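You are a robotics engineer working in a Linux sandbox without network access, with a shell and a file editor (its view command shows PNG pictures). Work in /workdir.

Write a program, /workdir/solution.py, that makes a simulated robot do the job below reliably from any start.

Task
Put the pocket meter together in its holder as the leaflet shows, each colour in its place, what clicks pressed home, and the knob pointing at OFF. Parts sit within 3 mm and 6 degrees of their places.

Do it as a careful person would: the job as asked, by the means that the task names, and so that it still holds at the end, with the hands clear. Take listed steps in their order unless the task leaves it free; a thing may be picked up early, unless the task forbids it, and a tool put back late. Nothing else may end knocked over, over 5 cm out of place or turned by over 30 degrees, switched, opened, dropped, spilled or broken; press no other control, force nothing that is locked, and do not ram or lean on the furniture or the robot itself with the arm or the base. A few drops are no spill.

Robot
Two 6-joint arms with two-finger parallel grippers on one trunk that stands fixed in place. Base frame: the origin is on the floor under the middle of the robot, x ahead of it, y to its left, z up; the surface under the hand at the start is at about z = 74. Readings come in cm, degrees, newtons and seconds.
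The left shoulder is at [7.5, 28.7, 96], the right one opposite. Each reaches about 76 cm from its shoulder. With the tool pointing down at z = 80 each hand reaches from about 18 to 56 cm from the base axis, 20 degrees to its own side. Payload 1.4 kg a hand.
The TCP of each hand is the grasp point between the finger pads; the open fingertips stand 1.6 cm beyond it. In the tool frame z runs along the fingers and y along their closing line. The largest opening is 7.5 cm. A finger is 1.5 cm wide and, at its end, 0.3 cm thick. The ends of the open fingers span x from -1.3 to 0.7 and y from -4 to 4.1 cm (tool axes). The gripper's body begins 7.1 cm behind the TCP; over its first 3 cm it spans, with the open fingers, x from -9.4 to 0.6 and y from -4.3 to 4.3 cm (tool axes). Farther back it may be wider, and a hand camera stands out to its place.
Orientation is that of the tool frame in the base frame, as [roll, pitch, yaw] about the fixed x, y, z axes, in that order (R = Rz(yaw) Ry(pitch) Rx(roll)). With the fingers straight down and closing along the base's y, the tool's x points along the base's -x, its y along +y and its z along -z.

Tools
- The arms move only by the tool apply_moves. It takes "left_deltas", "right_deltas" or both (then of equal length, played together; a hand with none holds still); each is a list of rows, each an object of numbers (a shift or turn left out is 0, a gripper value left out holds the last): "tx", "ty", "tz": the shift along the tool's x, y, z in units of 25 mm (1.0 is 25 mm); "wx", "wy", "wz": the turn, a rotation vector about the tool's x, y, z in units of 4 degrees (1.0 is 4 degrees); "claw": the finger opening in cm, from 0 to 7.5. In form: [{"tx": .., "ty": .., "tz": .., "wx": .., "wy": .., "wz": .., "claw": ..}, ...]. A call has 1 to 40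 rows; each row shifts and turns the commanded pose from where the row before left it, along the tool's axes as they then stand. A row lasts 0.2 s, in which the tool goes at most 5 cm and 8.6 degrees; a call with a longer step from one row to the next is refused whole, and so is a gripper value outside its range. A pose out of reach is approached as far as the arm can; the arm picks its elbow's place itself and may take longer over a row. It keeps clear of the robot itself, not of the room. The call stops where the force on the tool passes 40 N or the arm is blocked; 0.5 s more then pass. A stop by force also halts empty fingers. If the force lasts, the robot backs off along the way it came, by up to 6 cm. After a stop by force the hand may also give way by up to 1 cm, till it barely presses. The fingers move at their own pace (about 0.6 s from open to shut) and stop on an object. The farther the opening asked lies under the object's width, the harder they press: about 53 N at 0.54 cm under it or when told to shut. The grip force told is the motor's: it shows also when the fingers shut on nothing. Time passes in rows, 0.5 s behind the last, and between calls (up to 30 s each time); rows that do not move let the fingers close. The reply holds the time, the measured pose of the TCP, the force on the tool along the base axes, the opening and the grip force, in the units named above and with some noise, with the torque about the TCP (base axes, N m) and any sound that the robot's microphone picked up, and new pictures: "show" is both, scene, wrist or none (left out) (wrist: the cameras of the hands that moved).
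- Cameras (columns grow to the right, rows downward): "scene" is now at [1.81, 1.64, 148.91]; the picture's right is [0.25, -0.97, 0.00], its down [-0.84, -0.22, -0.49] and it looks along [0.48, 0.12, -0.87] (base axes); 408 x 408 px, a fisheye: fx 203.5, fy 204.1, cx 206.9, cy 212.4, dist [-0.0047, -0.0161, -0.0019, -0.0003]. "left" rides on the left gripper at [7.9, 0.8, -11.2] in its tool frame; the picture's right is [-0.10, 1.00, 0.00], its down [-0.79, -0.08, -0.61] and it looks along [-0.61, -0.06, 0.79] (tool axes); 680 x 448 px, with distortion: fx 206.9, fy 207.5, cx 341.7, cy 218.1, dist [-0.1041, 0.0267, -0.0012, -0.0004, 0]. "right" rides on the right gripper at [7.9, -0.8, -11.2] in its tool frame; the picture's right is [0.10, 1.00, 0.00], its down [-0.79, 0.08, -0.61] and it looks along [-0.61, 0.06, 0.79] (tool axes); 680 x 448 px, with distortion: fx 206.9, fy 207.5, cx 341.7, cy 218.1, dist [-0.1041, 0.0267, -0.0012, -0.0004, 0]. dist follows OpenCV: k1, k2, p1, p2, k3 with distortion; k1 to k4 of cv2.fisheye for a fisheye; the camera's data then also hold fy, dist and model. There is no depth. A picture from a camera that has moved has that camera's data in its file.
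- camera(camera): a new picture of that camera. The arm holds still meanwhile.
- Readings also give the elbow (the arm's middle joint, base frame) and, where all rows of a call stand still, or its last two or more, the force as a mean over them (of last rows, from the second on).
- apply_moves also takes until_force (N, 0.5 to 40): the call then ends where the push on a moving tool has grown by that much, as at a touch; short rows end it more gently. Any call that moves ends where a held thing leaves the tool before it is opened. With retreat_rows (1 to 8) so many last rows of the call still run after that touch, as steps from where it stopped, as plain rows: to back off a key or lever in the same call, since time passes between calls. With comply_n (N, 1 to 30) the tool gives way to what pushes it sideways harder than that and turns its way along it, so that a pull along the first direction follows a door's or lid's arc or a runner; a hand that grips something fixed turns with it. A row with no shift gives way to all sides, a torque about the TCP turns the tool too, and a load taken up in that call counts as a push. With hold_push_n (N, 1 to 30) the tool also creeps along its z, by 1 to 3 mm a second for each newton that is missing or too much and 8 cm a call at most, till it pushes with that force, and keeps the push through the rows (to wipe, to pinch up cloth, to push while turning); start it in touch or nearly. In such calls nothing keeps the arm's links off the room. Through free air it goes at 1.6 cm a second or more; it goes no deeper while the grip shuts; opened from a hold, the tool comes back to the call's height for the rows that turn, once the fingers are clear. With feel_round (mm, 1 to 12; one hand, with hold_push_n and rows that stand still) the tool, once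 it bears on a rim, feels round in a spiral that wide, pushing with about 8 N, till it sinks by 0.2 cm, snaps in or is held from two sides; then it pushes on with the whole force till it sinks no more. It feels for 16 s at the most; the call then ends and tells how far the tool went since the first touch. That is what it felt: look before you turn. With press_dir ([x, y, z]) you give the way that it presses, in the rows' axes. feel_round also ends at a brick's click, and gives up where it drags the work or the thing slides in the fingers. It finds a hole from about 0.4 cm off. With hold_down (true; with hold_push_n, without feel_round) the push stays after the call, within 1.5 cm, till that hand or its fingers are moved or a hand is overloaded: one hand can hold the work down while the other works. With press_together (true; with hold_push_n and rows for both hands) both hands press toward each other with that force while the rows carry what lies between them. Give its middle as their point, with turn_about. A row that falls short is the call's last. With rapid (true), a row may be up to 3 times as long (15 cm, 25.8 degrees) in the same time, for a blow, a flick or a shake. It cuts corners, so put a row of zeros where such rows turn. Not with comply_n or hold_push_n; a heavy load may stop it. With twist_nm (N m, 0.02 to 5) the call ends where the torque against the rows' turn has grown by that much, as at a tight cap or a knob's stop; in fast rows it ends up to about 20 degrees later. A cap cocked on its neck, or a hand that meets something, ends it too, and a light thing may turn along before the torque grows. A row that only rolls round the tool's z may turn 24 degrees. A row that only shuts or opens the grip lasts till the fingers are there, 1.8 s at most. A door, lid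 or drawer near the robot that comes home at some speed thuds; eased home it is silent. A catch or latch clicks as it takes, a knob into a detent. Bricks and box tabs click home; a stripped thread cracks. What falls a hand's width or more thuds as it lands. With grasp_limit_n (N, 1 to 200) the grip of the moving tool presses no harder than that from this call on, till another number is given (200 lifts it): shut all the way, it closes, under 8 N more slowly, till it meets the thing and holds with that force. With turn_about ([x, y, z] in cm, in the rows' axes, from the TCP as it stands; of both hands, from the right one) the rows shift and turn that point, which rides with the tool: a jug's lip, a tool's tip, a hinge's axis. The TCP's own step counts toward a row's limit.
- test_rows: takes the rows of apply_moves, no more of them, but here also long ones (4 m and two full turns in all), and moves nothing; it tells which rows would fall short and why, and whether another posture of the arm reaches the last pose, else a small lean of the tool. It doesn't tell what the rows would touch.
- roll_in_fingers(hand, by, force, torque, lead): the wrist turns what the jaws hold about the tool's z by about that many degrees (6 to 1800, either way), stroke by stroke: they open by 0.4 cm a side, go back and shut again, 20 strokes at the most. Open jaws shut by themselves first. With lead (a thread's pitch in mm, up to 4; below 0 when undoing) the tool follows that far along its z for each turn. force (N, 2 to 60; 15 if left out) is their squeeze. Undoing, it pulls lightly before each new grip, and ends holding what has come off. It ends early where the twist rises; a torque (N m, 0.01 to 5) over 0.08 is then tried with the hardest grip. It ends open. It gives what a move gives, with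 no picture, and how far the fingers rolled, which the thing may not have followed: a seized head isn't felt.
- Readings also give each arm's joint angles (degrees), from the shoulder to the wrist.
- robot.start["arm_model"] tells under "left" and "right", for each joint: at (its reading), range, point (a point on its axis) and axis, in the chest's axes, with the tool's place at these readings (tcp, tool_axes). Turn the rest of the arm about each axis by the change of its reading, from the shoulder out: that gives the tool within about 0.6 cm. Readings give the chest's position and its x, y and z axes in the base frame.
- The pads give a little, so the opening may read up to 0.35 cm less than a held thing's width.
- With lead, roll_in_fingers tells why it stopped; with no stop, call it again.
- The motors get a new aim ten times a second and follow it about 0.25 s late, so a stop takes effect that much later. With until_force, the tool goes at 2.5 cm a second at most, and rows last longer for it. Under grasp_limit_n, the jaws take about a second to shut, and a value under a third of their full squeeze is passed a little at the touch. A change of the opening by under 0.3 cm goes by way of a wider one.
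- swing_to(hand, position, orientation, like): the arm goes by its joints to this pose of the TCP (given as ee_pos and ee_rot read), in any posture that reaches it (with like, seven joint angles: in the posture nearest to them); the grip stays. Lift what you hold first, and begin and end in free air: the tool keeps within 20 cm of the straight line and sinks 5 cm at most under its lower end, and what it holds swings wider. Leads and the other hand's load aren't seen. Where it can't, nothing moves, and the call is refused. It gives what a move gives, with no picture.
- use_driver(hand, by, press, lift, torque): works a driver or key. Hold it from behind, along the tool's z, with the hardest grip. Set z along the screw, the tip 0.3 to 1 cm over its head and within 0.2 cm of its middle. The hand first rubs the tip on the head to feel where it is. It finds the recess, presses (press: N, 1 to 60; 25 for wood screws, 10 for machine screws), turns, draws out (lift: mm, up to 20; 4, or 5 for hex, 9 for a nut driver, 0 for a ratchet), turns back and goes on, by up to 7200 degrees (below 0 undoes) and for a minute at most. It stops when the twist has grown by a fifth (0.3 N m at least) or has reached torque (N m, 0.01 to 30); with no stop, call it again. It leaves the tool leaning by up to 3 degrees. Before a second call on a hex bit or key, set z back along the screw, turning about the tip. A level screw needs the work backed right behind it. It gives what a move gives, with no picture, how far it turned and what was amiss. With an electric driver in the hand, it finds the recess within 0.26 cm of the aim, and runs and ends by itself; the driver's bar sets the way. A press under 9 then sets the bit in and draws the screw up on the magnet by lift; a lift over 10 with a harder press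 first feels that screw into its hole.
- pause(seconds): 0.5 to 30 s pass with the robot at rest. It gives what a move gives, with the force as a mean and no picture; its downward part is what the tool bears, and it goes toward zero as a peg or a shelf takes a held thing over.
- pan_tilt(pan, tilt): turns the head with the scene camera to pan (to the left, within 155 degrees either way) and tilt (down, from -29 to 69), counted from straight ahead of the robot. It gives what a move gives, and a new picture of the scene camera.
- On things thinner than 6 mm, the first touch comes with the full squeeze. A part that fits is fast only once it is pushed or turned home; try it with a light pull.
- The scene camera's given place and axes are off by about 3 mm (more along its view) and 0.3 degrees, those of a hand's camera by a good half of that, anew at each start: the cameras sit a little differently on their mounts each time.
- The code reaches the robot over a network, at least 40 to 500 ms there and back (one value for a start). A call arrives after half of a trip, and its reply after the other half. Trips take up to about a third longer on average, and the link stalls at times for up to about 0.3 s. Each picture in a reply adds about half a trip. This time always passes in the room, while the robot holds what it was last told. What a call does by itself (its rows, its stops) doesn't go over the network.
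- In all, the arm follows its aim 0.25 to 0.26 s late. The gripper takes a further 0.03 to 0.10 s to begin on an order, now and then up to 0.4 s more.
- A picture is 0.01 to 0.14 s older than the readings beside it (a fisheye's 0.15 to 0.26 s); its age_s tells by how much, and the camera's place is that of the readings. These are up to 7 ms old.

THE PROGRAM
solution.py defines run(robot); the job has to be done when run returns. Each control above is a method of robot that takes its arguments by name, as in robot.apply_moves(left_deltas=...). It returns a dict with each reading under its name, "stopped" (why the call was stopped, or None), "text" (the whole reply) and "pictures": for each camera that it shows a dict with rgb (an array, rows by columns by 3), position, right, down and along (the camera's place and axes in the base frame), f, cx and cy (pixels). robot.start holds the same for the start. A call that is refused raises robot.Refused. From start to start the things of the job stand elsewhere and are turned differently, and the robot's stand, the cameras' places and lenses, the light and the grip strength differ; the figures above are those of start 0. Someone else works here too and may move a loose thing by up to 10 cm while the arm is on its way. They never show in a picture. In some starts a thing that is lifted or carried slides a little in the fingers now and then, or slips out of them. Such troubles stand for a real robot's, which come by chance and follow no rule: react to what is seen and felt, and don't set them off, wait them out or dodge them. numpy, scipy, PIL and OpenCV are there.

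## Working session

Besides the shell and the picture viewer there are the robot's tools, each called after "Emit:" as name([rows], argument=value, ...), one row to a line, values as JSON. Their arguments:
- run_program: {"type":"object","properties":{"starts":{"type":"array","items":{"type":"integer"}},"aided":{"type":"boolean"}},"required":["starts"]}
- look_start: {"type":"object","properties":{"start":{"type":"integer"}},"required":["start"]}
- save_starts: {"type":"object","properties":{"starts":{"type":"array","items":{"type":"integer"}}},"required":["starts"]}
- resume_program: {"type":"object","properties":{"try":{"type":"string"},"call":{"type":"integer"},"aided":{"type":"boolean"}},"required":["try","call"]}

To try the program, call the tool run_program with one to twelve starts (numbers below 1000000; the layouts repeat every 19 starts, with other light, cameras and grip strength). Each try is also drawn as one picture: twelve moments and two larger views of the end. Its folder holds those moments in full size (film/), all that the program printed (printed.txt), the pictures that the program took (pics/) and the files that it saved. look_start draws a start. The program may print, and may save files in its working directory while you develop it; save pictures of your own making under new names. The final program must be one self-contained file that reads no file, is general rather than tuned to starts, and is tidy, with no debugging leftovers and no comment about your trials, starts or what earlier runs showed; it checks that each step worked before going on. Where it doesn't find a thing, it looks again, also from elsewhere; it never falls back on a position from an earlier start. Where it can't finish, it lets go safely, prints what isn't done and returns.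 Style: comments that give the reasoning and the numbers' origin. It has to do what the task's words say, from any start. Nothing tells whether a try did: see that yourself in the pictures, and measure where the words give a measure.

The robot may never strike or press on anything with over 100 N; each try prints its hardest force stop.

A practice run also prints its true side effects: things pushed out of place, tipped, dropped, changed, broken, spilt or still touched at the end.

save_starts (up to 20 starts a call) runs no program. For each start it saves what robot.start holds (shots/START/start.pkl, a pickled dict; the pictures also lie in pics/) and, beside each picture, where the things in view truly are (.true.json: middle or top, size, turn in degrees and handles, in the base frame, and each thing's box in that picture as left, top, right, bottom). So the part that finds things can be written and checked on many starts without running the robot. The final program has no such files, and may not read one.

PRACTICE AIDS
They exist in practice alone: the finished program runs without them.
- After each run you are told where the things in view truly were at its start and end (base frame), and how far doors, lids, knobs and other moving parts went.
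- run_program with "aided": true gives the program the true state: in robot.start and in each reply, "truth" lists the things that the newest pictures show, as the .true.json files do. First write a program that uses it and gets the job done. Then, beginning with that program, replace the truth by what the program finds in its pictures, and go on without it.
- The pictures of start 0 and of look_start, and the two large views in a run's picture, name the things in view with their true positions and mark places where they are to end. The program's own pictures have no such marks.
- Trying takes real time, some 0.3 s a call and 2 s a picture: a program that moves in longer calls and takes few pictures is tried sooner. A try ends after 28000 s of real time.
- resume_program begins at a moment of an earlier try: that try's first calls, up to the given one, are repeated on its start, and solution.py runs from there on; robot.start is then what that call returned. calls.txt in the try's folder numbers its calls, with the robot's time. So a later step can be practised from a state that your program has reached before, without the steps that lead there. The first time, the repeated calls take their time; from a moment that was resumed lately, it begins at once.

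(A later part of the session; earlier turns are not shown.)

```bash
cd /workdir && cat src/d_vision.py
```

```text
# ---------------------------------------------------------------- pictures

# Brightness and two colour differences; these weigh more, as shade and glare change them less.
CHANNELS = np.array([[0.33, 0.34, 0.33], [0.8, -0.8, 0.0], [-0.4, -0.4, 0.8]], np.float32)
DAMPED = np.array([0.5, 1, 1], np.float32)
ACROSS = np.arange(-3.75, 4, 0.5)       # where, in pixels, an edge's expected profile is sampled


class View:
    """One picture, its lens, and the camera's pose (right, down, along), first as it was read."""

    def __init__(self, picture):
        self.rgb = np.asarray(picture['rgb'], np.float32)
        self.image = self.rgb @ CHANNELS.T
        self.focal = np.array([picture['f'], picture.get('fy', picture['f'])])
        self.centre = np.array([picture['cx'], picture['cy']])
        self.dist = np.asarray(picture['dist'], float)
        self.fisheye = picture['model'] == 'fisheye'
        self.T = np.eye(4)
        self.T[:3, :3] = Rotation.from_matrix(np.c_[picture['right'], picture['down'], picture['along']]).as_matrix()
        self.T[:3, 3] = picture['position']
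        self.riders = []        # (shape, pose in the camera's frame) of what moves with the camera

    def riding(self):
        return [(shape, self.T @ T) for shape, T in self.riders]

    def balance(self, bodies, about):
        """Takes out exposure and colour cast, going by what should be seen within 18 cm of a point."""
        steps = np.linspace(-18, 18, 25)
        points = about + np.array([(x, y, 0) for x in steps for y in steps])
        pixels = self.project(points)
        pixels = pixels[self.shows(pixels)]
        if len(pixels) > 40:
            _, colours, which = cast(bodies + self.riding(), self.T[:3, 3], self.rays(pixels))
            bright = (which < len(bodies)) & (np.nan_to_num(colours).min(1) > 75)
            if bright.sum() > 20:
                self.rgb = self.rgb / np.median(self.sample(self.rgb, pixels[None])[0, bright] / colours[bright], axis=0)
                self.rgb = self.rgb.astype(np.float32)
                self.image = self.rgb @ CHANNELS.T

    def bend(self, n):
        x, y = n[..., 0], n[..., 1]
        r2 = x * x + y * y
        if self.fisheye:
            angle = np.arctan(np.sqrt(r2) + 1e-9)
            return n * (angle * np.polyval([*self.dist[::-1], 1], angle ** 2) / (np.sqrt(r2) + 1e-9))[..., None]
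        k1, k2, p1, p2, k3 = self.dist
        scale = 1 + r2 * (k1 + r2 * (k2 + r2 * k3))
        return np.stack([x * scale + 2 * p1 * x * y + p2 * (r2 + 2 * x * x),
                         y * scale + 2 * p2 * x * y + p1 * (r2 + 2 * y * y)], -1)

    def project(self, points):
        local = apply(inv(self.T), points)
        return self.bend(local[..., :2] / np.maximum(local[..., 2:], 0.05)) * self.focal + self.centre

    def rays(self, pixels):
        K = np.array([[self.focal[0], 0, self.centre[0]], [0, self.focal[1], self.centre[1]], [0, 0, 1]])
        pixels = np.asarray(pixels, float).reshape(-1, 1, 2)
        if self.fisheye:
            n = cv2.fisheye.undistortPoints(pixels, K, self.dist)
        else:
            n = cv2.undistortPointsIter(pixels, K, self.dist, None, None, (cv2.TERM_CRITERIA_COUNT, 15, 0))
        rays = np.c_[n.reshape(-1, 2), np.ones(len(n))] @ self.T[:3, :3].T
        return rays / np.linalg.norm(rays, axis=1)[:, None]

    def on_level(self, pixels, z):
        rays = self.rays(pixels)
        return self.T[:3, 3] + rays * ((z - self.T[2, 3]) / rays[:, 2])[:, None]

    def shows(self, pixels, margin=4):
        """Inside the picture, and not in the hand cameras' far corners, which are smeared."""
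        size = np.array(self.rgb.shape[1::-1])
        return ((pixels > margin) & (pixels < size - 1 - margin)).all(-1) \
            & (np.linalg.norm((pixels - self.centre) / self.focal, axis=-1) < 1.45)

    def sample(self, image, pixels):
        """Values at a two-dimensional array of pixels."""
        return cv2.remap(image, pixels.astype(np.float32), None, cv2.INTER_LINEAR, borderMode=cv2.BORDER_REPLICATE)


class Trace:
    """Points on those edges of bodies[index] that a view should show, each with the change of
    colour that is expected across it."""

    def __init__(self, view, bodies, index):
        shape, T = bodies[index]
        eye = view.T[:3, 3]
        a, b, n1, n2 = shape.edges.transpose(1, 0, 2)
        to_eye = apply(inv(T), eye) - a
        front1, front2 = (to_eye * n1).sum(1) > 0, (to_eye * n2).sum(1) > 0
        outline_or_crease = (front1 != front2) | (front1 & ((n1 * n2).sum(1) < 0.8))
        length = np.linalg.norm(b - a, axis=1) * view.focal[0] / np.linalg.norm(to_eye, axis=1)
        ends = np.cumsum(length * outline_or_crease)
        spacing = max(1.5, np.sqrt(ends[-1]) / 12)      # pixels; big things need no dense trace
        marks = np.arange(spacing / 2, ends[-1], spacing)
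        edge = np.searchsorted(ends, marks)
        points = b[edge] + (a - b)[edge] * ((ends[edge] - marks) / length[edge])[:, None]
        world = apply(T, points)
        pixels = view.project(world)
        along = view.project(apply(T, points + 1e-3 * (b - a)[edge])) - pixels
        normal = np.c_[-along[:, 1], along[:, 0]] / (np.linalg.norm(along, axis=1)[:, None] + 1e-12)
        distance = np.linalg.norm(world - eye, axis=1)
        keep = np.flatnonzero(view.shows(pixels))
        keep = keep[cast(bodies, eye, (world[keep] - eye) / distance[keep, None])[0] > distance[keep] - 0.03]
        self.profile = np.zeros((0, len(ACROSS) - 1, 3))
        if len(keep):
            spots = pixels[keep, None] + normal[keep, None] * ACROSS[:, None]
            colours = cast(bodies, eye, view.rays(spots))[1].reshape(len(keep), -1, 3)
            self.profile = np.nan_to_num(np.diff(colours @ CHANNELS.T, axis=1))
        clear = np.linalg.norm(self.profile[:, len(ACROSS) // 2 - 1], axis=1) > 12
        keep, self.profile = keep[clear], self.profile[clear]
        self.view, self.points, self.normal, self.pixels = view, points[keep], normal[keep], pixels[keep]
        self.edge = edge[keep]; self.solid = shape.owner[self.edge]  #DBG

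    def respond(self, T, reach):
        """Slides each expected profile across its edge, in half pixels to +-reach. Gives the shifts
        and how strongly the picture answers (1: just as expected)."""
        shifts = np.arange(-2 * reach, 2 * reach + 1) / 2
        self.pixels = self.view.project(apply(T, self.points))
        if not len(self.points):
            return shifts, np.zeros((0, len(shifts)))
        steps = np.arange(ACROSS[0] - reach, ACROSS[-1] + reach + 0.1, 0.5)
        seen = self.view.sample(self.view.image, self.pixels[:, None] + self.normal[:, None] * steps[:, None])
        taps = self.profile * np.exp(-0.5 * ((ACROSS[1:] - 0.25) / 2.0) ** 2)[:, None]

        def slide(change):
            windows = np.lib.stride_tricks.sliding_window_view(change, taps.shape[1], axis=1)
            return gaussian_filter1d(np.einsum('nsck,nkc->ns', windows, taps), 1.0, axis=1, mode='nearest')

        # The same done to the expected profile, blurred as the lens does (about 0.8 px), gives the
        # answer's proper height, and how far neighbouring edges pull its peak aside.
        ideal = slide(gaussian_filter1d(np.pad(self.profile, ((0, 0), (4, 4), (0, 0))), 1.6, axis=1))
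        self.strength = np.sqrt(np.maximum(ideal[:, 4], 1e-6))
        self.pull = 0.5 * peak_between(ideal[:, 3], ideal[:, 4], ideal[:, 5])
        return shifts, slide(np.diff(seen, axis=1)) / self.strength[:, None] ** 2

    def measure(self, T, reach):
        """Finds each edge within reach: sets where it lies along its normal, and its weight."""
        shifts, answer = self.respond(T, reach)
        self.found = self.weight = self.answer = np.zeros(len(answer))
        if not len(answer):
            return
        inner = answer[:, 1:-1]
        peaks = (inner > answer[:, :-2]) & (inner >= answer[:, 2:])
        merit = np.where(peaks, np.minimum(inner, 1.0 + 0.1 * inner) * np.exp(-(shifts[1:-1] / reach) ** 2), 0)
        best, rows = merit.argmax(1) + 1, np.arange(len(answer))
        shift = shifts[best] + 0.5 * peak_between(*(answer[rows, best + k] for k in (-1, 0, 1))) - self.pull
        self.found = (self.pixels * self.normal).sum(1) + shift
        self.answer = np.where(merit.max(1) > 0, answer[rows, best], 0)
        # Edges of under about 30 grey levels (strength 13) count for less; so do weak answers.
        self.weight = np.clip(self.answer * self.strength / 13, 0, 1) ** 2 * np.clip(self.answer * 3 - 0.45, 0, 1)

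    def misses(self, T):
        return self.found - (self.view.project(apply(T, self.points)) * self.normal).sum(1)

    def slopes(self, T, about):
        """Pixels along each normal for a shift (cm) of the body and a turn (degrees) about a point."""
        world = apply(T, self.points)
        pixels = self.view.project(world)
        shift = np.stack([((self.view.project(world + 1e-3 * e) - pixels) * self.normal).sum(1) / 1e-3
                          for e in np.eye(3)], 1)
        return np.c_[shift, np.radians(np.cross(world - about, shift))]

    def score(self, T):
        """The share of the expected edges that the picture shows within about half a pixel."""
        self.measure(T, 2)
        if len(self.points) < 6:
            return 0.0
        weight = np.minimum(self.strength / 20, 1)
        good = np.clip(self.answer * 2, 0, 1) * np.exp(-0.5 * (self.misses(T) / 0.7) ** 2)
        return float(good @ weight / weight.sum())


def peak_between(left, middle, right):
    """The top of a parabola through three values, in steps from the middle one."""
    return np.clip(0.5 * (right - left) / np.maximum(2 * middle - left - right, 1e-9), -1.5, 1.5)


class Thing:
    """Something of known shape, with its pose and the covariance of that (cm, degrees)."""

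    def __init__(self, name, T, sigma=(1e-3,) * 6):
        self.name, self.shape, self.T = name, SHAPES[name], T
        self.spread = np.diag(np.square(sigma))
        self.score, self.points = 0.0, 0        # how well the last picture showed it, on how many edge points
        self.seated = self.missed = False


def bodies_of(things):
    return [(thing.shape, thing.T) for thing in things]


def adjust(view, things, scenery, camera=None, rounds=((6, 4), (3, 2, 2))):
    """Fits things to their edges by robust least squares, each held to its pose by its spread, and
    the view too if camera gives a pose and a spread for it. Sets new poses, spreads and scores."""
    movers = things + [view] * bool(camera)
    priors = [(thing.T, thing.spread) for thing in things] + [camera] * bool(camera)
    stiff = block_diag(*[np.linalg.inv(spread) for _, spread in priors])
    for reaches in rounds:
        bodies = bodies_of(things + scenery) + view.riding()
        traces = [Trace(view, bodies, i) for i in range(len(things))]
        for reach in reaches:
            for trace, thing in zip(traces, things):
                trace.measure(thing.T, reach)
            J = block_diag(*[trace.slopes(thing.T, thing.T[:3, 3]) for trace, thing in zip(traces, things)])
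            if camera:
                J = np.c_[J, -np.vstack([trace.slopes(thing.T, view.T[:3, 3]) for trace, thing in zip(traces, things)])]
            miss = np.concatenate([trace.misses(thing.T) for trace, thing in zip(traces, things)])
            weight = np.concatenate([trace.weight for trace in traces])
            off = np.concatenate([gap(mover.T, T) for mover, (T, _) in zip(movers, priors)])
            step = np.zeros(len(off))
            for width in np.geomspace(reach, max(0.4, reach / 6), 6):
                # Neighbouring points err together, so each counts as if it were good to 0.6 px only.
                w = weight / (1 + ((miss - J @ step) / width) ** 2) ** 2 / 0.6 ** 2
                information = J.T @ (J * w[:, None]) + stiff
                step = np.linalg.solve(information, J.T @ (w * miss) - stiff @ off)
            for mover, own in zip(movers, step.reshape(-1, 6)):
                mover.T = nudge(mover.T, own)
    spread = np.linalg.inv(information)
    for i, mover in enumerate(movers):
        mover.spread = spread[6 * i:6 * i + 6, 6 * i:6 * i + 6]
    for trace, thing in zip(traces, things):
        thing.score, thing.points = trace.score(thing.T), len(trace.points)


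def hunt(view, known, shape, turns, centre, reach):
    """Looks within reach of a point for spots that the shape, turned in one of the given ways,
    explains better than the known bodies do. Gives (merit, pose), best first; the pose is only
    known up to a shift along the line of sight."""
    eye = view.T[:3, 3]
    distance = norm(centre - eye)
    cell = max(0.8 * distance / view.focal[0], shape.radius / 22)
    half = int((shape.radius + shape.size[2] * 0.5) / cell) + 3
    span = int(reach / cell)
    steps = cell * np.arange(-span - half, span + half + 1)
    grid = centre + np.stack(np.meshgrid(steps, steps, [0], indexing='ij'), -1)[:, :, 0]
    rays = (grid - eye) / np.linalg.norm(grid - eye, axis=-1, keepdims=True)
    pixels = view.project(grid)
    depth, expected, _ = cast(known + view.riding(), eye, rays.reshape(-1, 3))
    usable = view.shows(pixels) & (depth > 0.6 * np.linalg.norm(grid - eye, axis=-1).ravel()).reshape(grid.shape[:2])
    seen, expected = view.sample(view.rgb, pixels), np.nan_to_num(expected, nan=128).reshape(grid.shape)
    if shape.radius < 4:
        # Shade and glare are what a small thing's surroundings have in common; hidden spots vote both ways.
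        light = np.where(usable[..., None], 100 * seen / (expected + 1), 100 + 50 * (-1) ** np.arange(len(grid))[:, None])
        seen = seen * 100 / cv2.medianBlur(light.clip(55, 160).astype(np.uint8), 4 * half + 1)
    seen = seen @ CHANNELS.T * DAMPED
    unexplained = np.linalg.norm(seen - expected @ CHANNELS.T * DAMPED, axis=-1)
    palette = np.unique([s.colour * shade for s in shape.solids for shade in (1, 0.6)], axis=0) @ CHANNELS.T * DAMPED
    apart = np.linalg.norm(seen - palette[:, None, None], axis=-1)
    gains = ((unexplained - apart) / (unexplained + apart + 6) * usable).astype(np.float32)     # 6: the grain
    promise = cv2.blur(np.maximum(gains.max(0), 0), (max(2, int(shape.size[:2].min() / cell)),) * 2)

    # The shape looks about the same all over a tile that is a third of the distance wide.
    found = []
    tiles = np.array_split(np.arange(half, half + 2 * span + 1), int(6 * reach / distance) + 1)
    for rows, columns in ((r, c) for r in tiles for c in tiles):
        if promise[np.ix_(rows, columns)].max() < 0.12:
            continue
        i, j = rows[len(rows) // 2], columns[len(columns) // 2]
        window = np.s_[rows[0] - half:rows[-1] + half + 1, columns[0] - half:columns[-1] + half + 1]
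        patch = rays[i - half:i + half + 1, j - half:j + half + 1]
        for turn in turns:
            colours = cast([(shape, pose(grid[i, j]) @ turn @ pose(-shape.middle))], eye, patch.reshape(-1, 3))[1]
            inside = np.isfinite(colours[:, 0]).reshape(patch.shape[:2]).astype(np.float32)
            nearest = np.linalg.norm(np.nan_to_num(colours) @ CHANNELS.T * DAMPED - palette[:, None], axis=-1).argmin(0)
            masks = {k: inside * (nearest == k).reshape(inside.shape) for k in np.unique(nearest[inside.ravel() > 0])}
            # Each colour should gain where the shape has it, and lose just outside the outline.
            outside = 1 - cv2.dilate(inside, np.ones((3, 3)))
            rims = {k: cv2.blur(mask, (7, 7)) * outside for k, mask in masks.items()}
            rim_size = sum(rim.sum() for rim in rims.values())
            merit = sum(cv2.matchTemplate(gains[k][window], masks[k] / inside.sum() - 0.6 * rims[k] / rim_size, cv2.TM_CCORR)
                        for k in masks)
            for a, b in np.argwhere((merit >= cv2.dilate(merit, np.ones((7, 7)))) & (merit > 0.2)):
                found.append((float(merit[a, b]), pose(grid[rows[a], columns[b]]) @ turn @ pose(-shape.middle)))
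    return sorted(found, key=lambda entry: -entry[0])
```

```bash
cd /workdir && cat src/e_arm.py src/f_bench.py
```

```text
# ---------------------------------------------------------------- the arms
# Six joints: shoulder pan and lift, elbow, wrist pitch, yaw and roll. Lengths and ranges are those
# of robot.start['arm_model'], but the elbow is kept 14 degrees short of stretched.

LIMITS = np.array([(-148, 173), (-88, 118), (28, 175), (-88, 88), (2, 178), (-118, 118)], float)
UPPER_ARM, FOREARM, BEND = 26.4, np.hypot(24.5, 6.0), np.arctan2(6.0, 24.5)
WRIST_TO_TOOL = pose((0, 0, 0), (0, 90, 0)) @ pose((4.4, 0, 16.63))

# Measured on the arms, in degrees: how far friction leaves each motor behind its command, by how
# many rows of its speed it trails beyond the common delay, and its stiffness (N cm a degree).
FRICTION = np.array([0.45, 1.5, 1.2, 0.7, 0.7, 0.7])
TRAILING = np.array([0, 0, 0, 0.7, 0.7, 0.7])
STIFFNESS = np.array([140, 140, 140, 17.5, 17.5, 17.5])
DOWNWARD = np.array([1, 1, 1, -1, 1, 1])        # how the joints turn at the end of a hop
WIND_UP = np.array([1.0, 1.5, 1.2, 1.8, 1.5, 1.5])      # its least run-up: more than play and doubt about friction

# What sets the true hand apart from its readings: the motors' zeros (6), a shift of the whole arm
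# (3), the gears' play (6), and a rest that holds only near the posture where it was seen (6).
ERRORS = np.r_[np.zeros(9), 0.4, 0.15, 0.1, 0.1, 0.2, 0.17, np.zeros(6)]
REST = np.array([0.12, 0.12, 0.12, 0.25, 0.25, 0.25])
ERROR_SIZES = np.r_[np.full(6, 2.0), np.full(3, 1.0), np.full(6, 0.1), REST]


def shoulder(sign):
    return np.array([6.0, 30.0 * sign, 96.0])


def forward(sign, q):
    pitch = q[1] + q[2] - 90 + q[3]
    a, b, c = np.radians(q[1]), np.radians(q[1] + q[2]) - BEND, np.radians(pitch)
    out = 2 + UPPER_ARM * np.sin(a) + FOREARM * np.sin(b) + 7.4 * np.cos(c)
    up = UPPER_ARM * np.cos(a) + FOREARM * np.cos(b) - 7.4 * np.sin(c)
    return (flat(*shoulder(sign), -sign * q[0]) @ pose((out, 0, up), (0, pitch, 0))
            @ flat(0, 0, 0, sign * (q[4] - 90)) @ pose(turn=(-sign * q[5], 0, 0)) @ WRIST_TO_TOOL)


def inverse(sign, T):
    """The joint angles for a pose of the tool; beyond reach the elbow comes out stretched."""
    wrist = T @ inv(WRIST_TO_TOOL)
    x, y, z = wrist[:3, 3] - shoulder(sign)
    pan = np.degrees(np.arctan2(y, x))
    M = flat(0, 0, 0, -pan) @ wrist
    pitch, yaw, roll = np.arctan2(-M[2, 0], M[0, 0]), np.arcsin(np.clip(M[1, 0], -1, 1)), np.arctan2(-M[1, 2], M[1, 1])
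    out, up = np.hypot(x, y) - 2 - 7.4 * np.cos(pitch), z + 7.4 * np.sin(pitch)
    fold = np.arccos(np.clip((out ** 2 + up ** 2 - UPPER_ARM ** 2 - FOREARM ** 2) / (2 * UPPER_ARM * FOREARM), -1, 1))
    lift = np.arctan2(out, up) - np.arctan2(FOREARM * np.sin(fold), UPPER_ARM + FOREARM * np.cos(fold))
    return np.r_[-sign * pan, np.degrees([lift, fold + BEND, pitch + np.pi / 2 - lift - fold - BEND,
                                         np.pi / 2 + sign * yaw, -sign * roll])]


def hand(xyz, yaw=0.0, lean=0.0):
    """A pose of the tool: fingers down, tips leaning out towards yaw, the camera on the other side."""
    return flat(*xyz, yaw) @ pose(turn=(0, 180 - lean, 0))


def hand_bodies(width):
    return [(SHAPES[side], flat(0, side * width / 2, 0)) for side in SIDES] + [(SHAPES['palm'], np.eye(4))]


def raised(T, by):
    return flat(0, 0, by) @ T


def eased(count):
    """Shares of a way, for a move that starts and ends gently."""
    s = np.arange(1, count + 1) / count
    return s - 0.6 * np.sin(2 * np.pi * s) / (2 * np.pi)


class Interrupted(Exception):
    """A move ended early: the hand met something or lost its load."""


class Arm:
    """One arm. Poses that go in and out are true ones, as far as its camera has taught it."""

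    def __init__(self, robot, side):
        self.robot, self.side, self.sign = robot, side, 1 if side == 'left' else -1
        self.errors, self.spread = ERRORS.copy(), np.diag(ERROR_SIZES ** 2)
        self.trim = np.zeros(6)         # what friction costs beyond FRICTION at the end of a hop
        self.way = np.zeros(6)          # in which sense each joint turned last
        self.held = self.grip = None    # the thing in the fingers, and its pose in the tool's frame
        self.heard = []
        self.take(robot.start)
        self.aim, self.goal, self.seen_at = self.read, self.q, self.q
        self.aim_known = False
        self.mount = self.find_mount(View(robot.start['pictures'][side]))

    def find_mount(self, view):
        """The camera's pose in the tool's frame, corrected by where the fingers show."""
        view.T = inv(self.read) @ view.T
        fingers = [Thing(side, flat(0, side * self.width / 2, 0)) for side in SIDES]
        backdrop = Thing('table', pose((0, 0, 12), (180, 0, 0)))
        adjust(view, fingers, [Thing('palm', np.eye(4)), backdrop], (view.T, 0.2 ** 2 * np.eye(6)))
        log('mount', self.side, view.T[:3, 3], mean_score(fingers))  #DBG
        return view.T

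    def bodies(self):
        """Hand and load in the tool's frame."""
        return hand_bodies(self.width) + ([(self.held.shape, self.grip)] if self.held else [])

    def take(self, reply):
        self.read = pose(reply[self.side + '_ee_pos'])
        self.read[:3, :3] = Rotation.from_euler('xyz', reply[self.side + '_ee_rot'], degrees=True).as_matrix()
        self.q = inverse(self.sign, self.read)
        self.width = reply[self.side + '_gripper_width']
        self.reply = reply
        return reply

    # ---- readings and true poses

    def fade(self, q):
        return np.exp(-0.5 * (norm(q - self.seen_at) / 20) ** 2)

    def place(self, q=None, errors=None):
        """The tool's true pose."""
        q, errors = self.q if q is None else q, self.errors if errors is None else errors
        T = pose(errors[6:9]) @ forward(self.sign, q + errors[:6] - errors[9:15] * self.way)
        return nudge(T, errors[15:] * self.fade(q))

    def joints(self, T, way=None):
        """The readings at which the tool truly has the pose T."""
        slack = self.errors[9:15] * (self.way if way is None else way) - self.errors[:6]
        T = pose(-self.errors[6:9]) @ T
        return inverse(self.sign, nudge(T, -self.errors[15:] * self.fade(inverse(self.sign, T) + slack))) + slack

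    def room(self, T):
        """Degrees left to the nearest joint limit. None are left where the hand's camera would
        come into the space that the robot keeps free round its stand (x < 19.3, z < 88.5 as read)."""
        q = self.joints(T)
        x, _, z = (forward(self.sign, q) @ self.mount)[:3, 3]
        return min((q - LIMITS[:, 0]).min(), (LIMITS[:, 1] - q).min()) if x > 20.5 or z > 90 else -1.0

    def expect_camera(self):
        """The camera's pose and its covariance, as the first half of a Kalman step."""
        keep = np.r_[np.ones(15), np.full(6, self.fade(self.q))]
        self.errors, self.spread = self.errors * keep, self.spread * np.outer(keep, keep)
        self.spread[15:, 15:] += np.diag(REST ** 2 * (1.1 - keep[15:] ** 2))
        self.seen_at = self.q
        T = self.place() @ self.mount
        self.effect = np.array([gap(self.place(errors=self.errors + 0.01 * e) @ self.mount, T) / 0.01
                                for e in np.eye(len(self.errors))]).T
        return T, self.effect @ self.spread @ self.effect.T

    def learn(self, T, spread):
        """The second half: takes in where a picture puts the camera."""
        expected = self.effect @ self.spread @ self.effect.T
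        gain = self.spread @ self.effect.T @ np.linalg.inv(expected)
        for _ in range(2):
            self.errors = self.errors + gain @ gap(T, self.place() @ self.mount)
        self.spread = self.spread - gain @ (expected - spread) @ gain.T

    # ---- moving

    def send(self, aims, claw=None, **options):
        """Commands the tool through poses (as read), one a row, or more where a step is too long."""
        rows = []
        for aim in aims:
            step = gap(aim, self.aim)
            count = int(max(norm(step[:3]) / 4.8, norm(step[3:]) / 8.3)) + 1
            for _ in range(count):
                local = np.r_[step[:3] @ self.aim[:3, :3] / 2.5, step[3:] @ self.aim[:3, :3] / 4] / count
                rows.append(dict(zip(('tx', 'ty', 'tz', 'wx', 'wy', 'wz'), map(float, local.round(6)))))
                self.aim = nudge(self.aim, step / count)
        if claw is not None:
            rows[0]['claw'] = float(np.clip(claw, 0, 7.5))
        for first in range(0, len(rows), 40):
            reply = self.take(self.robot.apply_moves(**{self.side + '_deltas': rows[first:first + 40]}, **options))
            self.heard += [line for line in reply['text'].lower().splitlines() if 'click' in line]
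            if reply['stopped']:
                self.lose_aim()
                raise Interrupted(reply['stopped'])

    def lose_aim(self):
        """After a call that ended by itself, the command is only known to lie near the tool."""
        self.aim, self.goal, self.aim_known = self.read, self.q, False

    def swing(self, T):
        """Through free air by the robot's own planner; this also tells the command anew."""
        q = self.joints(T)
        aim = forward(self.sign, q)
        angles = Rotation.from_matrix(aim[:3, :3]).as_euler('xyz', degrees=True)
        before = self.q
        self.take(self.robot.swing_to(hand=self.side, position=aim[:3, 3].tolist(), orientation=angles.tolist(),
                                      like=np.insert(q, 2, 0).tolist()))
        self.way = np.clip(self.way + (self.q - before) / 0.1, -1, 1)
        self.aim, self.goal, self.aim_known = aim, self.q, True

    def follow(self, path, still=0, **options):
        """Takes the motors through joint angles, each commanded ahead by what friction will cost."""
        aims = []
        for q in list(path) + [path[-1]] * still:
            step, self.goal = q - self.goal, q
            self.way = np.clip(self.way + step / 0.1, -1, 1)
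            lead = self.way * FRICTION + self.trim * np.maximum(self.way * DOWNWARD, 0) + TRAILING * step
            aims.append(forward(self.sign, q + lead))
        self.send(aims, **options)

    def line(self, start, end, pace=4.0):
        """Joint angles along a straight way, at most `pace` cm a row. The hand turns about the
        upright in the sense that the wrist's range allows, so that a level load stays level."""
        q0, q1 = self.joints(start), self.joints(end)
        between = [forward(self.sign, q0 + s * (q1 - q0)) for s in np.linspace(0, 1, 7)]
        yaw = sum(yaw_of(b @ inv(a)) for a, b in zip(between, between[1:]))
        yaw += wrap(yaw_of(end @ inv(start)) - yaw)
        step = gap(nudge(end, np.array([0, 0, 0, 0, 0, -yaw])), start)
        count = int(1.6 * max(norm(step[:3]) / pace, np.hypot(norm(step[3:]), yaw) / (2 * pace))) + 1
        return [self.joints(nudge(nudge(start, s * step), np.array([0, 0, 0, 0, 0, s * yaw]))) for s in eased(count)]

    def through(self, poses, pace=4.0, **options):
        starts = [self.place(self.goal)] + poses
        self.follow([q for a, b in zip(starts, poses) for q in self.line(a, b, pace)], still=1, **options)

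    def glide(self, shift, pace=0.5, still=1, **options):
        """A short straight move from the last goal, which leaves the joints alone that it doesn't need."""
        start = self.place(self.goal)
        offset = self.goal - self.joints(start)
        count = int(norm(shift) / pace) + 1
        self.follow([self.joints(pose(np.multiply(shift, s / count)) @ start) + offset for s in range(1, count + 1)],
                    still, **options)

    def hop(self, T, gain=0.8, **options):
        """Comes down on T from a little above, every joint always from the same side. Play and
        friction then repeat, and what the readings miss T by is made good at the next hop."""
        end = self.joints(T, DOWNWARD)
        descent = end - self.joints(raised(T, 1.2), DOWNWARD)
        extra = DOWNWARD * np.maximum(WIND_UP - descent * DOWNWARD, 0)
        # The extra run-up, which goes sideways, is used up before the descent is.
        shares = ((1, 1), (1, 1), (0.9, 0.6), (0.7, 0.25), (0.45, 0.05), (0.25, 0), (0.1, 0), (0, 0))
        self.follow(self.line(self.place(self.goal), raised(T, 1.2))[:-1]
                    + [end - a * descent - b * extra for a, b in shares], still=3, **options)
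        self.trim = np.clip(self.trim + gain * (end - self.q), -1.2, 1.2)

    def claw(self, width, **options):
        self.send([self.aim], width, **options)

    def picture(self):
        return View(self.robot.camera(camera=self.side)['pictures'][self.side])


# ---------------------------------------------------------------- what lies where

FURNITURE = ('holder', 'mat', 'tray')
ON_TRAY = ('board', 'front shell')
# Big things come first, so that a small one is not seen in a piece of a big one of its colour.
ON_MAT = ('battery', 'rotor', 'knob', 'display', 'orange fuse', 'white fuse', 'black collar', 'red collar',
          'black button', 'white button')
ROUND = ('rotor', 'black collar', 'red collar', 'black button', 'white button')
TWO_WAY = ('display', 'orange fuse', 'white fuse')      # the same after half a turn
LYING = (0.3, 0.3, 0.02, 0.3, 0.3, 10)                  # doubt about a new pose on a known support
ANYHOW = (0.4, 0.4, 0.4, 12, 12, 12)                    # and on an unknown one
CREEP = np.diag(np.square((0.01, 0.01, 0.001, 0.01, 0.01, 0.1)))       # added between two pictures


class Failure(Exception):
    """A step can't be done."""


def upright_turns(name):
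    period = 15 if name in ROUND else 180 if name in TWO_WAY else 360
    return [flat(0, 0, 0, yaw) for yaw in range(0, period, 15)]


def heights(bodies, points, sense=1):
    """The top of the bodies over points, or (sense -1) their underside; infinite beside them."""
    eye = np.r_[points.mean(0)[:2], TABLE + sense * 3000]
    rays = np.c_[points[:, :2], np.full(len(points), TABLE)] - eye
    rays /= np.linalg.norm(rays, axis=1)[:, None]
    return eye[2] + rays[:, 2] * cast(bodies, eye, rays)[0]


def lift_to_rest(shape, T, bodies):
    """By how much a shape must rise to rest on the bodies; it takes the lowest place within 2 mm."""
    steps = np.arange(-shape.radius, shape.radius, max(0.15, shape.radius / 25))
    points = apply(T, shape.middle) + np.stack(np.meshgrid(steps, steps, [0]), -1).reshape(-1, 3)
    under = heights([(shape, T)], points, -1)
    points, under = points[np.isfinite(under)], under[np.isfinite(under)]
    return min((heights(bodies, points + (x, y, 0)) - under).max() for x in (-0.2, 0, 0.2) for y in (-0.2, 0, 0.2))


class Bench:
    """The things on the table. Its frame is the base frame as the scene camera places the holder."""

    def __init__(self):
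        self.things = {'table': Thing('table', flat(45, 10, TABLE))}

    def __getitem__(self, name):
        return self.things[name]

    def but(self, *names):
        return [thing for name, thing in self.things.items() if name not in names and not thing.missed]

    def find_furniture(self, view, name, centre, reach):
        """Holder, parts boards and leaflet stand on the table and roughly face the robot."""
        shape, others = SHAPES[name], self.but(name)
        level = TABLE + shape.middle[2]
        found = hunt(view, bodies_of(others), shape, [flat(0, 0, 0, yaw) for yaw in range(-30, 31, 6)],
                     np.r_[centre[:2], level], reach)
        if not found:
            return None
        thing = Thing(name, found[0][1], (1, 1, 1e-3, 1e-3, 1e-3, 5))
        adjust(view, [thing], others, rounds=((4, 3), (2, 2)))
        log('furniture', name, found[0][0], thing.score, thing.T[:3, 3], yaw_of(thing.T))  #DBG
        # The scene camera is good to some 3 mm and a degree between neighbouring things.
        thing.spread = np.diag(np.square((0.3, 0.3, 1e-3, 1e-3, 1e-3, 1.5)))
        return thing

    def find(self, view, name, centre, reach, close=False):
        """Searches a picture for a part and enters it. From close by, it may also lie aslant."""
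        shape, others = SHAPES[name], self.but(name)
        known, eye = bodies_of(others), view.T[:3, 3]
        tried = []
        for merit, T in hunt(view, known, shape, upright_turns(name), np.r_[centre[:2], centre[2] + shape.middle[2]], reach):
            if len(tried) == 5 or merit < 0.5 * max([m for m, _ in tried], default=0):
                break
            if any(norm(gap(T, t.T)[:2]) < 0.6 and abs(gap(T, t.T)[5]) < 25 for _, t in tried):
                continue
            for _ in range(3):
                sight = apply(T, shape.middle) - eye
                T = pose(sight * lift_to_rest(shape, T, known) / sight[2]) @ T
            thing = Thing(name, T, LYING)
            adjust(view, [thing], others, rounds=((4, 3), (2, 2)))
            tried.append((merit, thing))
        if not tried:
            log('find', name, 'nothing')  #DBG
            return False
        merit, best = max(tried, key=lambda entry: entry[1].score + 0.5 * entry[0])
        if close and best.score < 0.75:
            for (_, level), tilt in itertools.product(tried[:2], ((0, 0), (18, 0), (-18, 0), (0, 18), (0, -18))):
                middle = apply(level.T, shape.middle)
                thing = Thing(name, pose(middle, (*tilt, 0)) @ pose(-middle) @ level.T, ANYHOW)
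                adjust(view, [thing], others, rounds=((6, 4), (4, 3), (2, 2)))
                if thing.score > best.score + (0.1 if any(best is t for _, t in tried) else 0):
                    best = thing
        log('find', name, 'merit', merit, 'score', best.score, best.points, best.T[:3, 3], yaw_of(best.T), tilt_of(best.T), np.round([(m, t.score) for m, t in tried], 2).tolist())  #DBG
        if best.score + merit < 0.9:
            return False
        self.things[name] = best
        return True

    def align(self, view):
        """Coarse: moves the view so that the furniture appears where it stands."""
        best, start = (-1, view.T), view.T
        for name in sorted(FURNITURE, key=lambda name: norm(self[name].T[:3, 3] - start[:3, 3]))[:2]:
            view.T, thing = start, self[name]
            for _, T in hunt(view, bodies_of([self['table']]), thing.shape, [flat(0, 0, 0, yaw_of(thing.T) + a) for a in range(-12, 13, 4)],
                             apply(thing.T, thing.shape.middle), 7)[:1]:
                view.T = thing.T @ inv(T) @ start
                copies = [Thing(name, self[name].T, (0.2, 0.2, 1e-3, 1e-3, 1e-3, 1)) for name in FURNITURE]
                adjust(view, copies, self.but(*FURNITURE), (view.T, np.diag(np.square((2, 2, 2, 4, 4, 4)))), ((12, 8), (5, 3)))
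                best = max(best, (mean_score(copies), view.T), key=lambda entry: entry[0])
        view.T = best[1]

    def look(self, arm):
        """Takes a picture with a hand's camera and corrects the arm and the things in it."""
        view = arm.picture()
        view.T, spread = camera = arm.expect_camera()
        view.riders = [(shape, inv(arm.mount) @ T) for shape, T in arm.bodies()]
        view.balance(bodies_of(self.but()), apply(arm.place(), (0, 0, 4)) * (1, 1, 0) + (0, 0, TABLE))
        near = [thing for thing in self.but('table', 'leaflet')
                if norm(thing.T[:3, 3] - view.T[:3, 3]) < 28 + 2 * thing.shape.radius]
        before = [(thing.T, thing.spread + CREEP * (thing.name != 'holder')) for thing in near]
        # How far the picture may lie from what is expected, in pixels at 20 cm.
        doubt = view.focal[0] * np.sqrt(np.trace(spread[:3, :3]) / 400 + np.radians(1) ** 2 * np.trace(spread[3:, 3:]))
        for coarse in ((doubt > 10), True):
            view.T = camera[0]
            for thing, (T, thing.spread) in zip(near, before):
                thing.T = T
            if coarse:
                self.align(view)
            adjust(view, near, self.but(*[thing.name for thing in near]), camera,
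                   ((9, 6), (4, 3), (2, 2)) if doubt > 3 else ((5, 3), (2, 2)))
            score = mean_score([thing for thing in near if thing.name in FURNITURE or thing.seated])
            log('look', arm.side, 'doubt', doubt, 'score', score, 'off', gap(view.T @ inv(arm.mount), camera[0] @ inv(arm.mount)), {t.name: (round(t.score, 2), t.points) for t in near if t.score < 0.6 and t.points > 9})  #DBG
            if score > 0.4:
                arm.learn(view.T, view.spread)
                return view
        for thing, (T, thing.spread) in zip(near, before):
            thing.T = T
        return None


def mean_score(things):
    return sum(thing.score * thing.points for thing in things) / max(sum(thing.points for thing in things), 30)
```

```bash
cd /workdir && cat dev/mk.sh dev/harness.py dev/lib.py dev/t_survey.py dev/e8.py dev/e9.py; ls runs; nproc
```

```text
#!/bin/bash
# mk.sh extra.py : development build
cd /workdir; cat src/[a-z]_*.py dev/harness.py "$@" > solution.py; python -m py_compile solution.py && wc -l solution.py


# ---------------------------------------------------------------- development harness
import os, pickle, time, json, sys, traceback
np.set_printoptions(suppress=True, linewidth=220, precision=2)
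cv2.setNumThreads(1)
class Rec:
    """Counts and records the calls."""
    def __init__(s, robot, n=0):
        s.robot, s.start, s.Refused, s.n, s.t = robot, robot.start, robot.Refused, n, 0
        s.f = open('calls.pkl', 'wb'); s.dump('start', {}, robot.start)
    def dump(s, name, kw, r):
        r = dict(r)
        if r.get('pictures'): r['pictures'] = {c: {k: v for k, v in p.items() if k != 'rgb'} for c, p in r['pictures'].items()}
        pickle.dump((s.n, name, kw, r), s.f); s.f.flush()
    def __getattr__(s, name):
        if name.startswith('_'): raise AttributeError(name)
        def call(**kw):
            try: r = getattr(s.robot, name)(**kw)
            except s.Refused as e:
                log('REFUSED', name, e); raise
            s.n += 1; s.t = r.get('t', s.t); s.dump(name, kw, r)
            if r.get('stopped'): log('STOPPED', r['stopped'])
            extra = {k: r[k] for k in r if k not in s.start and 'joints allow' not in k and 'mean force' not in k}
            if extra and name not in ('test_rows', 'camera'): log('EXTRA', extra)
            return r
        return call
REC = None
def log(*a):
    with open('log.txt', 'a') as f:
        print(f'[{REC.n} {REC.t:.0f}s cpu{time.process_time():.0f}]' if REC else '', *[round(x, 2) if isinstance(x, float) else x for x in a], file=f)
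def start_number(): return int(os.getcwd().split('start')[-1].split('_')[0])
import glob, pickle, json, sys
for f in sorted(glob.glob('/workdir/src/[a-z]_*.py')): exec(compile(open(f).read(), f, 'exec'))
np.set_printoptions(suppress=True, linewidth=200, precision=3)
from PIL import Image, ImageDraw
def loadpic(path):
    p = json.load(open(path[:-4] + '.json')); p['rgb'] = np.array(Image.open(path).convert('RGB')); return p
def render(view, bodies, crop=None, ss=1):
    h, w = view.rgb.shape[:2]; l, t, r, b = crop or (0, 0, w, h)
    u, v = np.meshgrid(l + (np.arange((r - l) * ss) + .5) / ss - .5, t + (np.arange((b - t) * ss) + .5) / ss - .5)
    c = cast(bodies, view.T[:3, 3], view.rays(np.stack([u, v], -1)))[1]
    return np.nan_to_num(c).reshape(*u.shape, 3).clip(0, 255).astype(np.uint8)
def overlay(view, bodies, indices, crop=None, sc=3, spacing=2.5):
    h, w = view.rgb.shape[:2]; l, t, r, b = crop or (0, 0, w, h)
    im = cv2.warpAffine(view.rgb.astype(np.uint8), np.array([[sc, 0, (.5 - l) * sc - .5], [0, sc, (.5 - t) * sc - .5]]), ((r - l) * sc, (b - t) * sc), flags=cv2.INTER_CUBIC)
    for i in indices:
        tr = Trace(view, bodies, i); tr.measure(bodies[i][1], 2); m = tr.misses(bodies[i][1])
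        for p, wt, mm in zip(tr.pixels, tr.weight, m):
            q = ((p - [l, t] + .5) * sc - .5) * 16
            cv2.circle(im, (int(q[0]), int(q[1])), 14, (0, 255, 0) if wt > .3 and abs(mm) < .6 else (255, 255, 0) if wt > .3 else (255, 0, 0), -1, cv2.LINE_AA, 4)
    return im[::-1, ::-1] if not view.fisheye else im
def sheet(ims, cols, path='/tmp/a.png', labels=None):
    w = max(i.shape[1] for i in ims); h = max(i.shape[0] for i in ims)
    W = Image.new('RGB', (w * cols, h * ((len(ims) + cols - 1) // cols)))
    for k, im in enumerate(ims):
        W.paste(Image.fromarray(np.ascontiguousarray(im)), ((k % cols) * w, (k // cols) * h))
        if labels: ImageDraw.Draw(W).text(((k % cols) * w + 3, (k // cols) * h + 3), str(labels[k]), fill='yellow')
    W.save(path)
def ortho(view, T, xr, yr, z, ppc=60, grid=True):
    """top view of plane z in frame T: X up, Y left"""
    xs = np.arange(xr[1], xr[0], -1 / ppc); ys = np.arange(yr[1], yr[0], -1 / ppc)
    Y, X = np.meshgrid(ys, xs)
    px = view.project(apply(T, np.stack([X, Y, np.full_like(X, z)], -1)))
    im = cv2.remap(view.rgb, px.astype(np.float32), None, cv2.INTER_CUBIC).clip(0, 255).astype(np.uint8)
    if grid:
        for x in range(int(np.ceil(xr[0])), int(xr[1]) + 1):
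            for y in range(int(np.ceil(yr[0])), int(yr[1]) + 1):
                cv2.drawMarker(im, (int(round((yr[1] - y) * ppc)), int(round((xr[1] - x) * ppc))), (0, 255, 255) if x and y else (255, 0, 0), cv2.MARKER_CROSS, 7)
    return im
def tool(r,side):
    T=np.eye(4); T[:3,:3]=Rotation.from_euler('xyz',r[side+'_ee_rot'],degrees=True).as_matrix(); T[:3,3]=r[side+'_ee_pos']; return T
def handbodies(T,w): return [(SHAPES[s],T@flat(0,s*w/2,0)) for s in SIDES]+[(SHAPES['palm'],T)]
def mount_of(r,side):
    v=View(r['pictures'][side]); v.T=inv(tool(r,side))@v.T
    b=handbodies(np.eye(4),r[side+'_gripper_width'])+[(SHAPES['table'],pose((-20,-15,12),(180,0,0)))]
    fit_view(v,b,[0,1],(.2,.2,.2,.2,.2,.2),rounds=((6,4),(3,2,2)),spacing=2)
    return v.T
NAMES={'meter board':'board','display block':'display','switch rotor':'rotor','block battery':'battery','meter front shell':'front shell','range knob':'knob','black socket collar':'black collar','red socket collar':'red collar','parts board':'mat','meter back shell':'holder'}
def truth_poses(things):
    out={}
    for t in things:
        n=NAMES.get(t['name'],t['name'])
        if n in SHAPES: out[n]=flat(*t['centre'][:2],74 if n in('mat','holder') else t['foot_top_z'][0],t['yaw']+90)
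    return out
def start_truth(st):
    out={}
    for c in ('left','right','scene'): out.update(truth_poses(json.load(open(f'/workdir/shots/{st%19}/pics/000_{c}.true.json'))['things']))
    return out

def calls(run):
    f=open(glob.glob(f'/workdir/runs/{run}*')[0]+'/calls.pkl','rb'); out=[]
    while True:
        try: out.append(pickle.load(f))
        except EOFError: return out

def log(*a): print(*[round(x,2) if isinstance(x,float) else x for x in a])
def pictures(run):
    """call number -> (camera, picture) of a run"""
    d=glob.glob(f'/workdir/runs/{run}*')[0]; fs=[f for f in sorted(glob.glob(d+'/pics/*.png')) if '/000_' not in f]; out={}; k=0
    for n,name,kw,r in calls(run)[1:]:
        for c in (r.get('pictures') or {}):
            assert fs[k].endswith(c+'.png'); out[n]=(c,loadpic(fs[k])); k+=1
    return out
exec(open('/workdir/dev/lib.py').read())
import time
class Replay:
    def __init__(s, run):
        s.c=calls(run); s.p=pictures(run); d=glob.glob(f'/workdir/runs/{run}*')[0]
        s.start=dict(s.c[0][3],pictures={c:loadpic(f'{d}/pics/000_{c}.png') for c in ('left','right','scene')})
    def camera(s,camera): return dict(pictures={camera:s.p[s.n][1]})
def go(run):
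    st=int(run.split('start')[1]); tr=start_truth(st); rb=Replay(run); arms={s:Arm(rb,s) for s in ('left','right')}
    b=Bench(); v=View(rb.p[3][1]); v.balance(bodies_of(b.but()),np.array([40,20,74.])); t0=time.time()
    b.things['holder']=h=b.find_furniture(v,'holder',np.array([45,8]),22); h.spread=1e-6*np.eye(6)
    for n,off,re in (('mat',(-3,-17,0),12),('tray',(-3,17,0),12),('leaflet',(29,4,0),16)): b.things[n]=b.find_furniture(v,n,apply(h.T,off),re)
    print('furn',time.time()-t0,gap(h.T,tr['holder']))
    views=[]
    for n,name,kw,r in rb.c[4:]:
        if name!='camera':
            for a in arms.values(): q=a.q; a.take(r); a.way=np.clip(a.way+(a.q-q)/.3,-1,1)
            continue
        if n==rb.c[-1][0]: break
        rb.n=n; a=arms[kw['camera']]; t0=time.time(); v=b.look(a); t1=time.time()
        if v is None: print('LOOK FAILED'); continue
        on,names=('mat',ON_MAT) if a.side=='right' else ('tray',ON_TRAY)
        for k in names:
            if k not in b.things: b.find(v,k,apply(b[on].T,(0,0,.8)),14 if on=='mat' else 8)
        print('  time',round(t1-t0,2),round(time.time()-t1,2))
    D=h.T@inv(tr['holder']); out=[]
    for k in ON_MAT+ON_TRAY:
        if k not in b.things: out.append(f'{k} MISSING'); continue
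        if k not in tr: continue
        g=gap(inv(D)@b[k].T,tr[k]); g[5]=wrap(g[5],1e-3 if k in ROUND else 180 if k in TWO_WAY else 360)
        if np.abs(g[:3]).max()>.15 or abs(g[5])>3: out.append(f'{k} {g.round(2)}')
    print('RESULT',run,out)
    return b,v
if __name__=='__main__':
    for r in sys.argv[1:]: go(r)
def truth(st):
    out = {}
    for c in ('left', 'right', 'scene'):
        for t in json.load(open(f'/workdir/shots/{st%19}/pics/000_{c}.true.json'))['things']: out[t['name'] if t['name'] != 'parts board' or max(t['size']) > 21.5 else 'tray'] = np.array(t['centre'])
    return out
def vantage(arm, point, dist):
    d = point - shoulder(arm.sign); az = np.degrees(np.arctan2(d[1], d[0]))
    for lean in (10, 15, 20, 25, 30, 35, 5, 0, -5):
        T = hand(point, az * .5, lean) @ pose((0, 0, -dist))
        if arm.room(T) > 8: return T
    print('no vantage', point)
def run(robot):
    global REC
    REC = robot = Rec(robot)
    tr = truth(start_number())
    L, R = Arm(robot, 'left'), Arm(robot, 'right')
    park = lambda a: hand((24, 48 * a.sign, 98), 45 * a.sign)
    for a in (L, R):
        a.swing(park(a)); log(a.side, 'swing', a.joints(park(a)) - a.q)
    robot.pan_tilt(pan=12, tilt=60)
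    mat, hol = tr['parts board'] * [1, 1, 0] + [0, 0, 75], tr['meter back shell']
    tray = (tr['meter board'] + tr['meter front shell']) / 2
    def look(a, p, d, tag):
        T = vantage(a, p, d); a.through([T]); log(tag, a.goal - a.q, gap(a.read, T)); a.picture()
    look(R, (mat + hol) / 2, 20, 'first'); look(R, mat + [-5, 0, 0], 14, 'near'); look(R, mat + [5, 0, 0], 14, 'far')
    T = vantage(R, mat, 6.5)
    for i in range(4): R.hop(T); log('hop', R.goal - R.q, gap(R.read, T), R.trim)
    R.picture()
    for i in range(4): R.glide((0, 0, -.25), .13); log('glide', R.goal - R.q, gap(R.read, T))
    R.swing(raised(T, 2)); log('swing', gap(R.read, raised(T, 2)))
    R.through([raised(T, 10), park(R)])
    look(L, (tray + hol) / 2, 20, 'first'); look(L, tray, 14, 'tray')
    T = hand((hol[0] + 9, hol[1] + 4, 90), -10, 50)
    while L.room(T) < 3: T = flat(-1, 0, 0) @ T
    L.through([T]); L.picture()
def run(robot):
    global REC
    REC = robot = Rec(robot); rng = np.random.default_rng(start_number())
    L, R = Arm(robot, 'left'), Arm(robot, 'right')
    R.swing(hand((24, -48, 98), -45)); A = L
    T0 = hand((32, 0, 80), -10, 10) if start_number() == 95 else hand((52, 8, 83), 0, 22)
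    A.swing(raised(T0, 8)); out = {}
    lin = lambda n: [(1, 1), (1, 1)] + [(1 - k / n,) * 2 for k in range(1, n + 1)]
    ease = [(1, 1), (1, 1), (0.9, 0.6), (0.7, 0.25), (0.45, 0.05), (0.25, 0), (0.1, 0), (0, 0)]
    big = np.array([1.5, 2.5, 2.5, 3, 2, 2])
    for name, h, wind, shares, trail in (('A', 1.2, WIND_UP, ease, 1), ('lin1', 1.2, WIND_UP, lin(1), 0), ('lin2', 1.2, WIND_UP, lin(2), 0), ('big2', 2, big, lin(2), 0),
                                  ('big4', 2, big, lin(4), 0), ('big4t', 2, big, lin(4), 1), ('big8', 2, big, lin(8), 0), ('bigease', 3, big, ease, 1)):
        TRAILING[3:] = 0.7 * trail; res = []
        for i in range(8):
            T = pose(rng.uniform(-.2, .2, 3)) @ T0
            end = A.joints(T, DOWNWARD); descent = end - A.joints(raised(T, h), DOWNWARD)
            extra = DOWNWARD * np.maximum(wind - descent * DOWNWARD, 0)
            A.follow(A.line(A.place(A.goal), raised(T, h))[:-1] + [end - a * descent - b * extra for a, b in shares], still=3)
            e = np.r_[gap(A.read, forward(1, end))[:3], A.q - end]; before = A.read; q0 = A.q - A.goal
            A.glide((0, 0, -.4), (.5, .14)[i % 2], still=2)
            res.append(np.r_[e, gap(A.read, before)[:3], A.q - A.goal - q0])
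        res = np.array(res); out[name] = res
        log(name, 'mean', res.mean(0)[:9], '\n      sd', res.std(0)[:9], '\n      fast', res[::2].mean(0)[9:12], res[::2].std(0)[9:12], 'slow', res[1::2].mean(0)[9:12], res[1::2].std(0)[9:12])
    pickle.dump(out, open('hops.pkl', 'wb'))
002_start7
003_start7
004_start3
005_start7
006_start6
007_start3
007_start6
008_start22
008_start3
008_start41
008_start60
008_start79
009_start79
010_start100
010_start101
010_start95
010_start96
010_start97
010_start98
010_start99
011_start95
012_start100
012_start101
012_start102
012_start103
012_start104
012_start96
012_start97
012_start98
012_start99
013_start114
013_start95
2
```

View /workdir/start0/pics/000_scene.png

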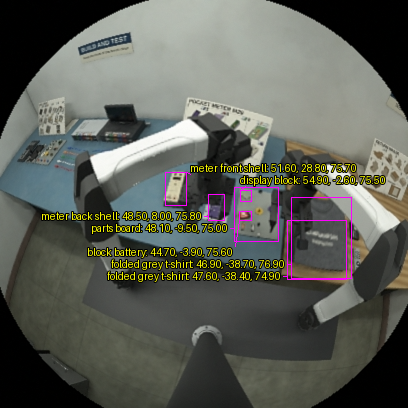

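```bash
cd /workdir && export OMP_NUM_THREADS=1 OPENBLAS_NUM_THREADS=1; (python dev/t_survey.py 011_start95 012_start97 012_start98 012_start99 > /tmp/s1.txt 2>&1 &) ; python dev/t_survey.py 012_start96 012_start101 012_start102 012_start103 > /tmp/s2.txt 2>&1; sleep 5; grep -h "RESULT\|furn \|Error\|FAILED" /tmp/s1.txt /tmp/s2.txt; grep -h "time" /tmp/s1.txt | head -10
```

```text
furn 1.253324270248413 [-0.192  0.003 -0.     0.     0.     0.013]
RESULT 011_start95 ['front shell [  -0.02    0.08    0.02    0.43    0.39 -179.73]']
furn 1.3596901893615723 [ 0.431  0.998  0.     0.    -0.     0.284]
RESULT 012_start97 ['display MISSING']
furn 1.4230575561523438 [ 0.058  0.152 -0.     0.     0.     0.475]
RESULT 012_start98 ['white button [-3.66 18.58 -0.3   0.01  0.01  0.  ]']
furn 1.661738634109497 [ 0.721  0.237  0.     0.    -0.     0.044]
RESULT 012_start99 ['knob [   0.02   -0.11    0.9     0.     -0.04 -148.3 ]', 'display MISSING']
furn 1.3476743698120117 [ 0.768  0.163  0.     0.    -0.     0.076]
RESULT 012_start96 ['orange fuse [-0.05  0.05 -0.04  0.    0.03  3.62]']
furn 1.340846061706543 [ 0.776  0.171  0.     0.    -0.    -0.315]
RESULT 012_start101 ['front shell [  0.02   0.09   0.01  -0.49  -0.26 179.89]']
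furn 1.1691014766693115 [ 0.493  1.067  0.    -0.    -0.     0.159]
RESULT 012_start102 ['display MISSING', 'white fuse [ 7.18 10.25 -0.12 -0.    0.   -5.11]']
furn 1.40999174118042 [-0.16   0.723  0.    -0.    -0.     0.344]
RESULT 012_start103 ['display [  6.34 -12.83  -0.81  -0.02   0.08 -72.63]']
  time 1.33 8.45
  time 0.89 0.0
  time 0.82 0.0
  time 0.94 0.0
  time 1.38 4.84
  time 0.65 0.0
  time 1.47 8.79
  time 0.66 1.6
  time 0.73 1.08
  time 0.93 2.11
```

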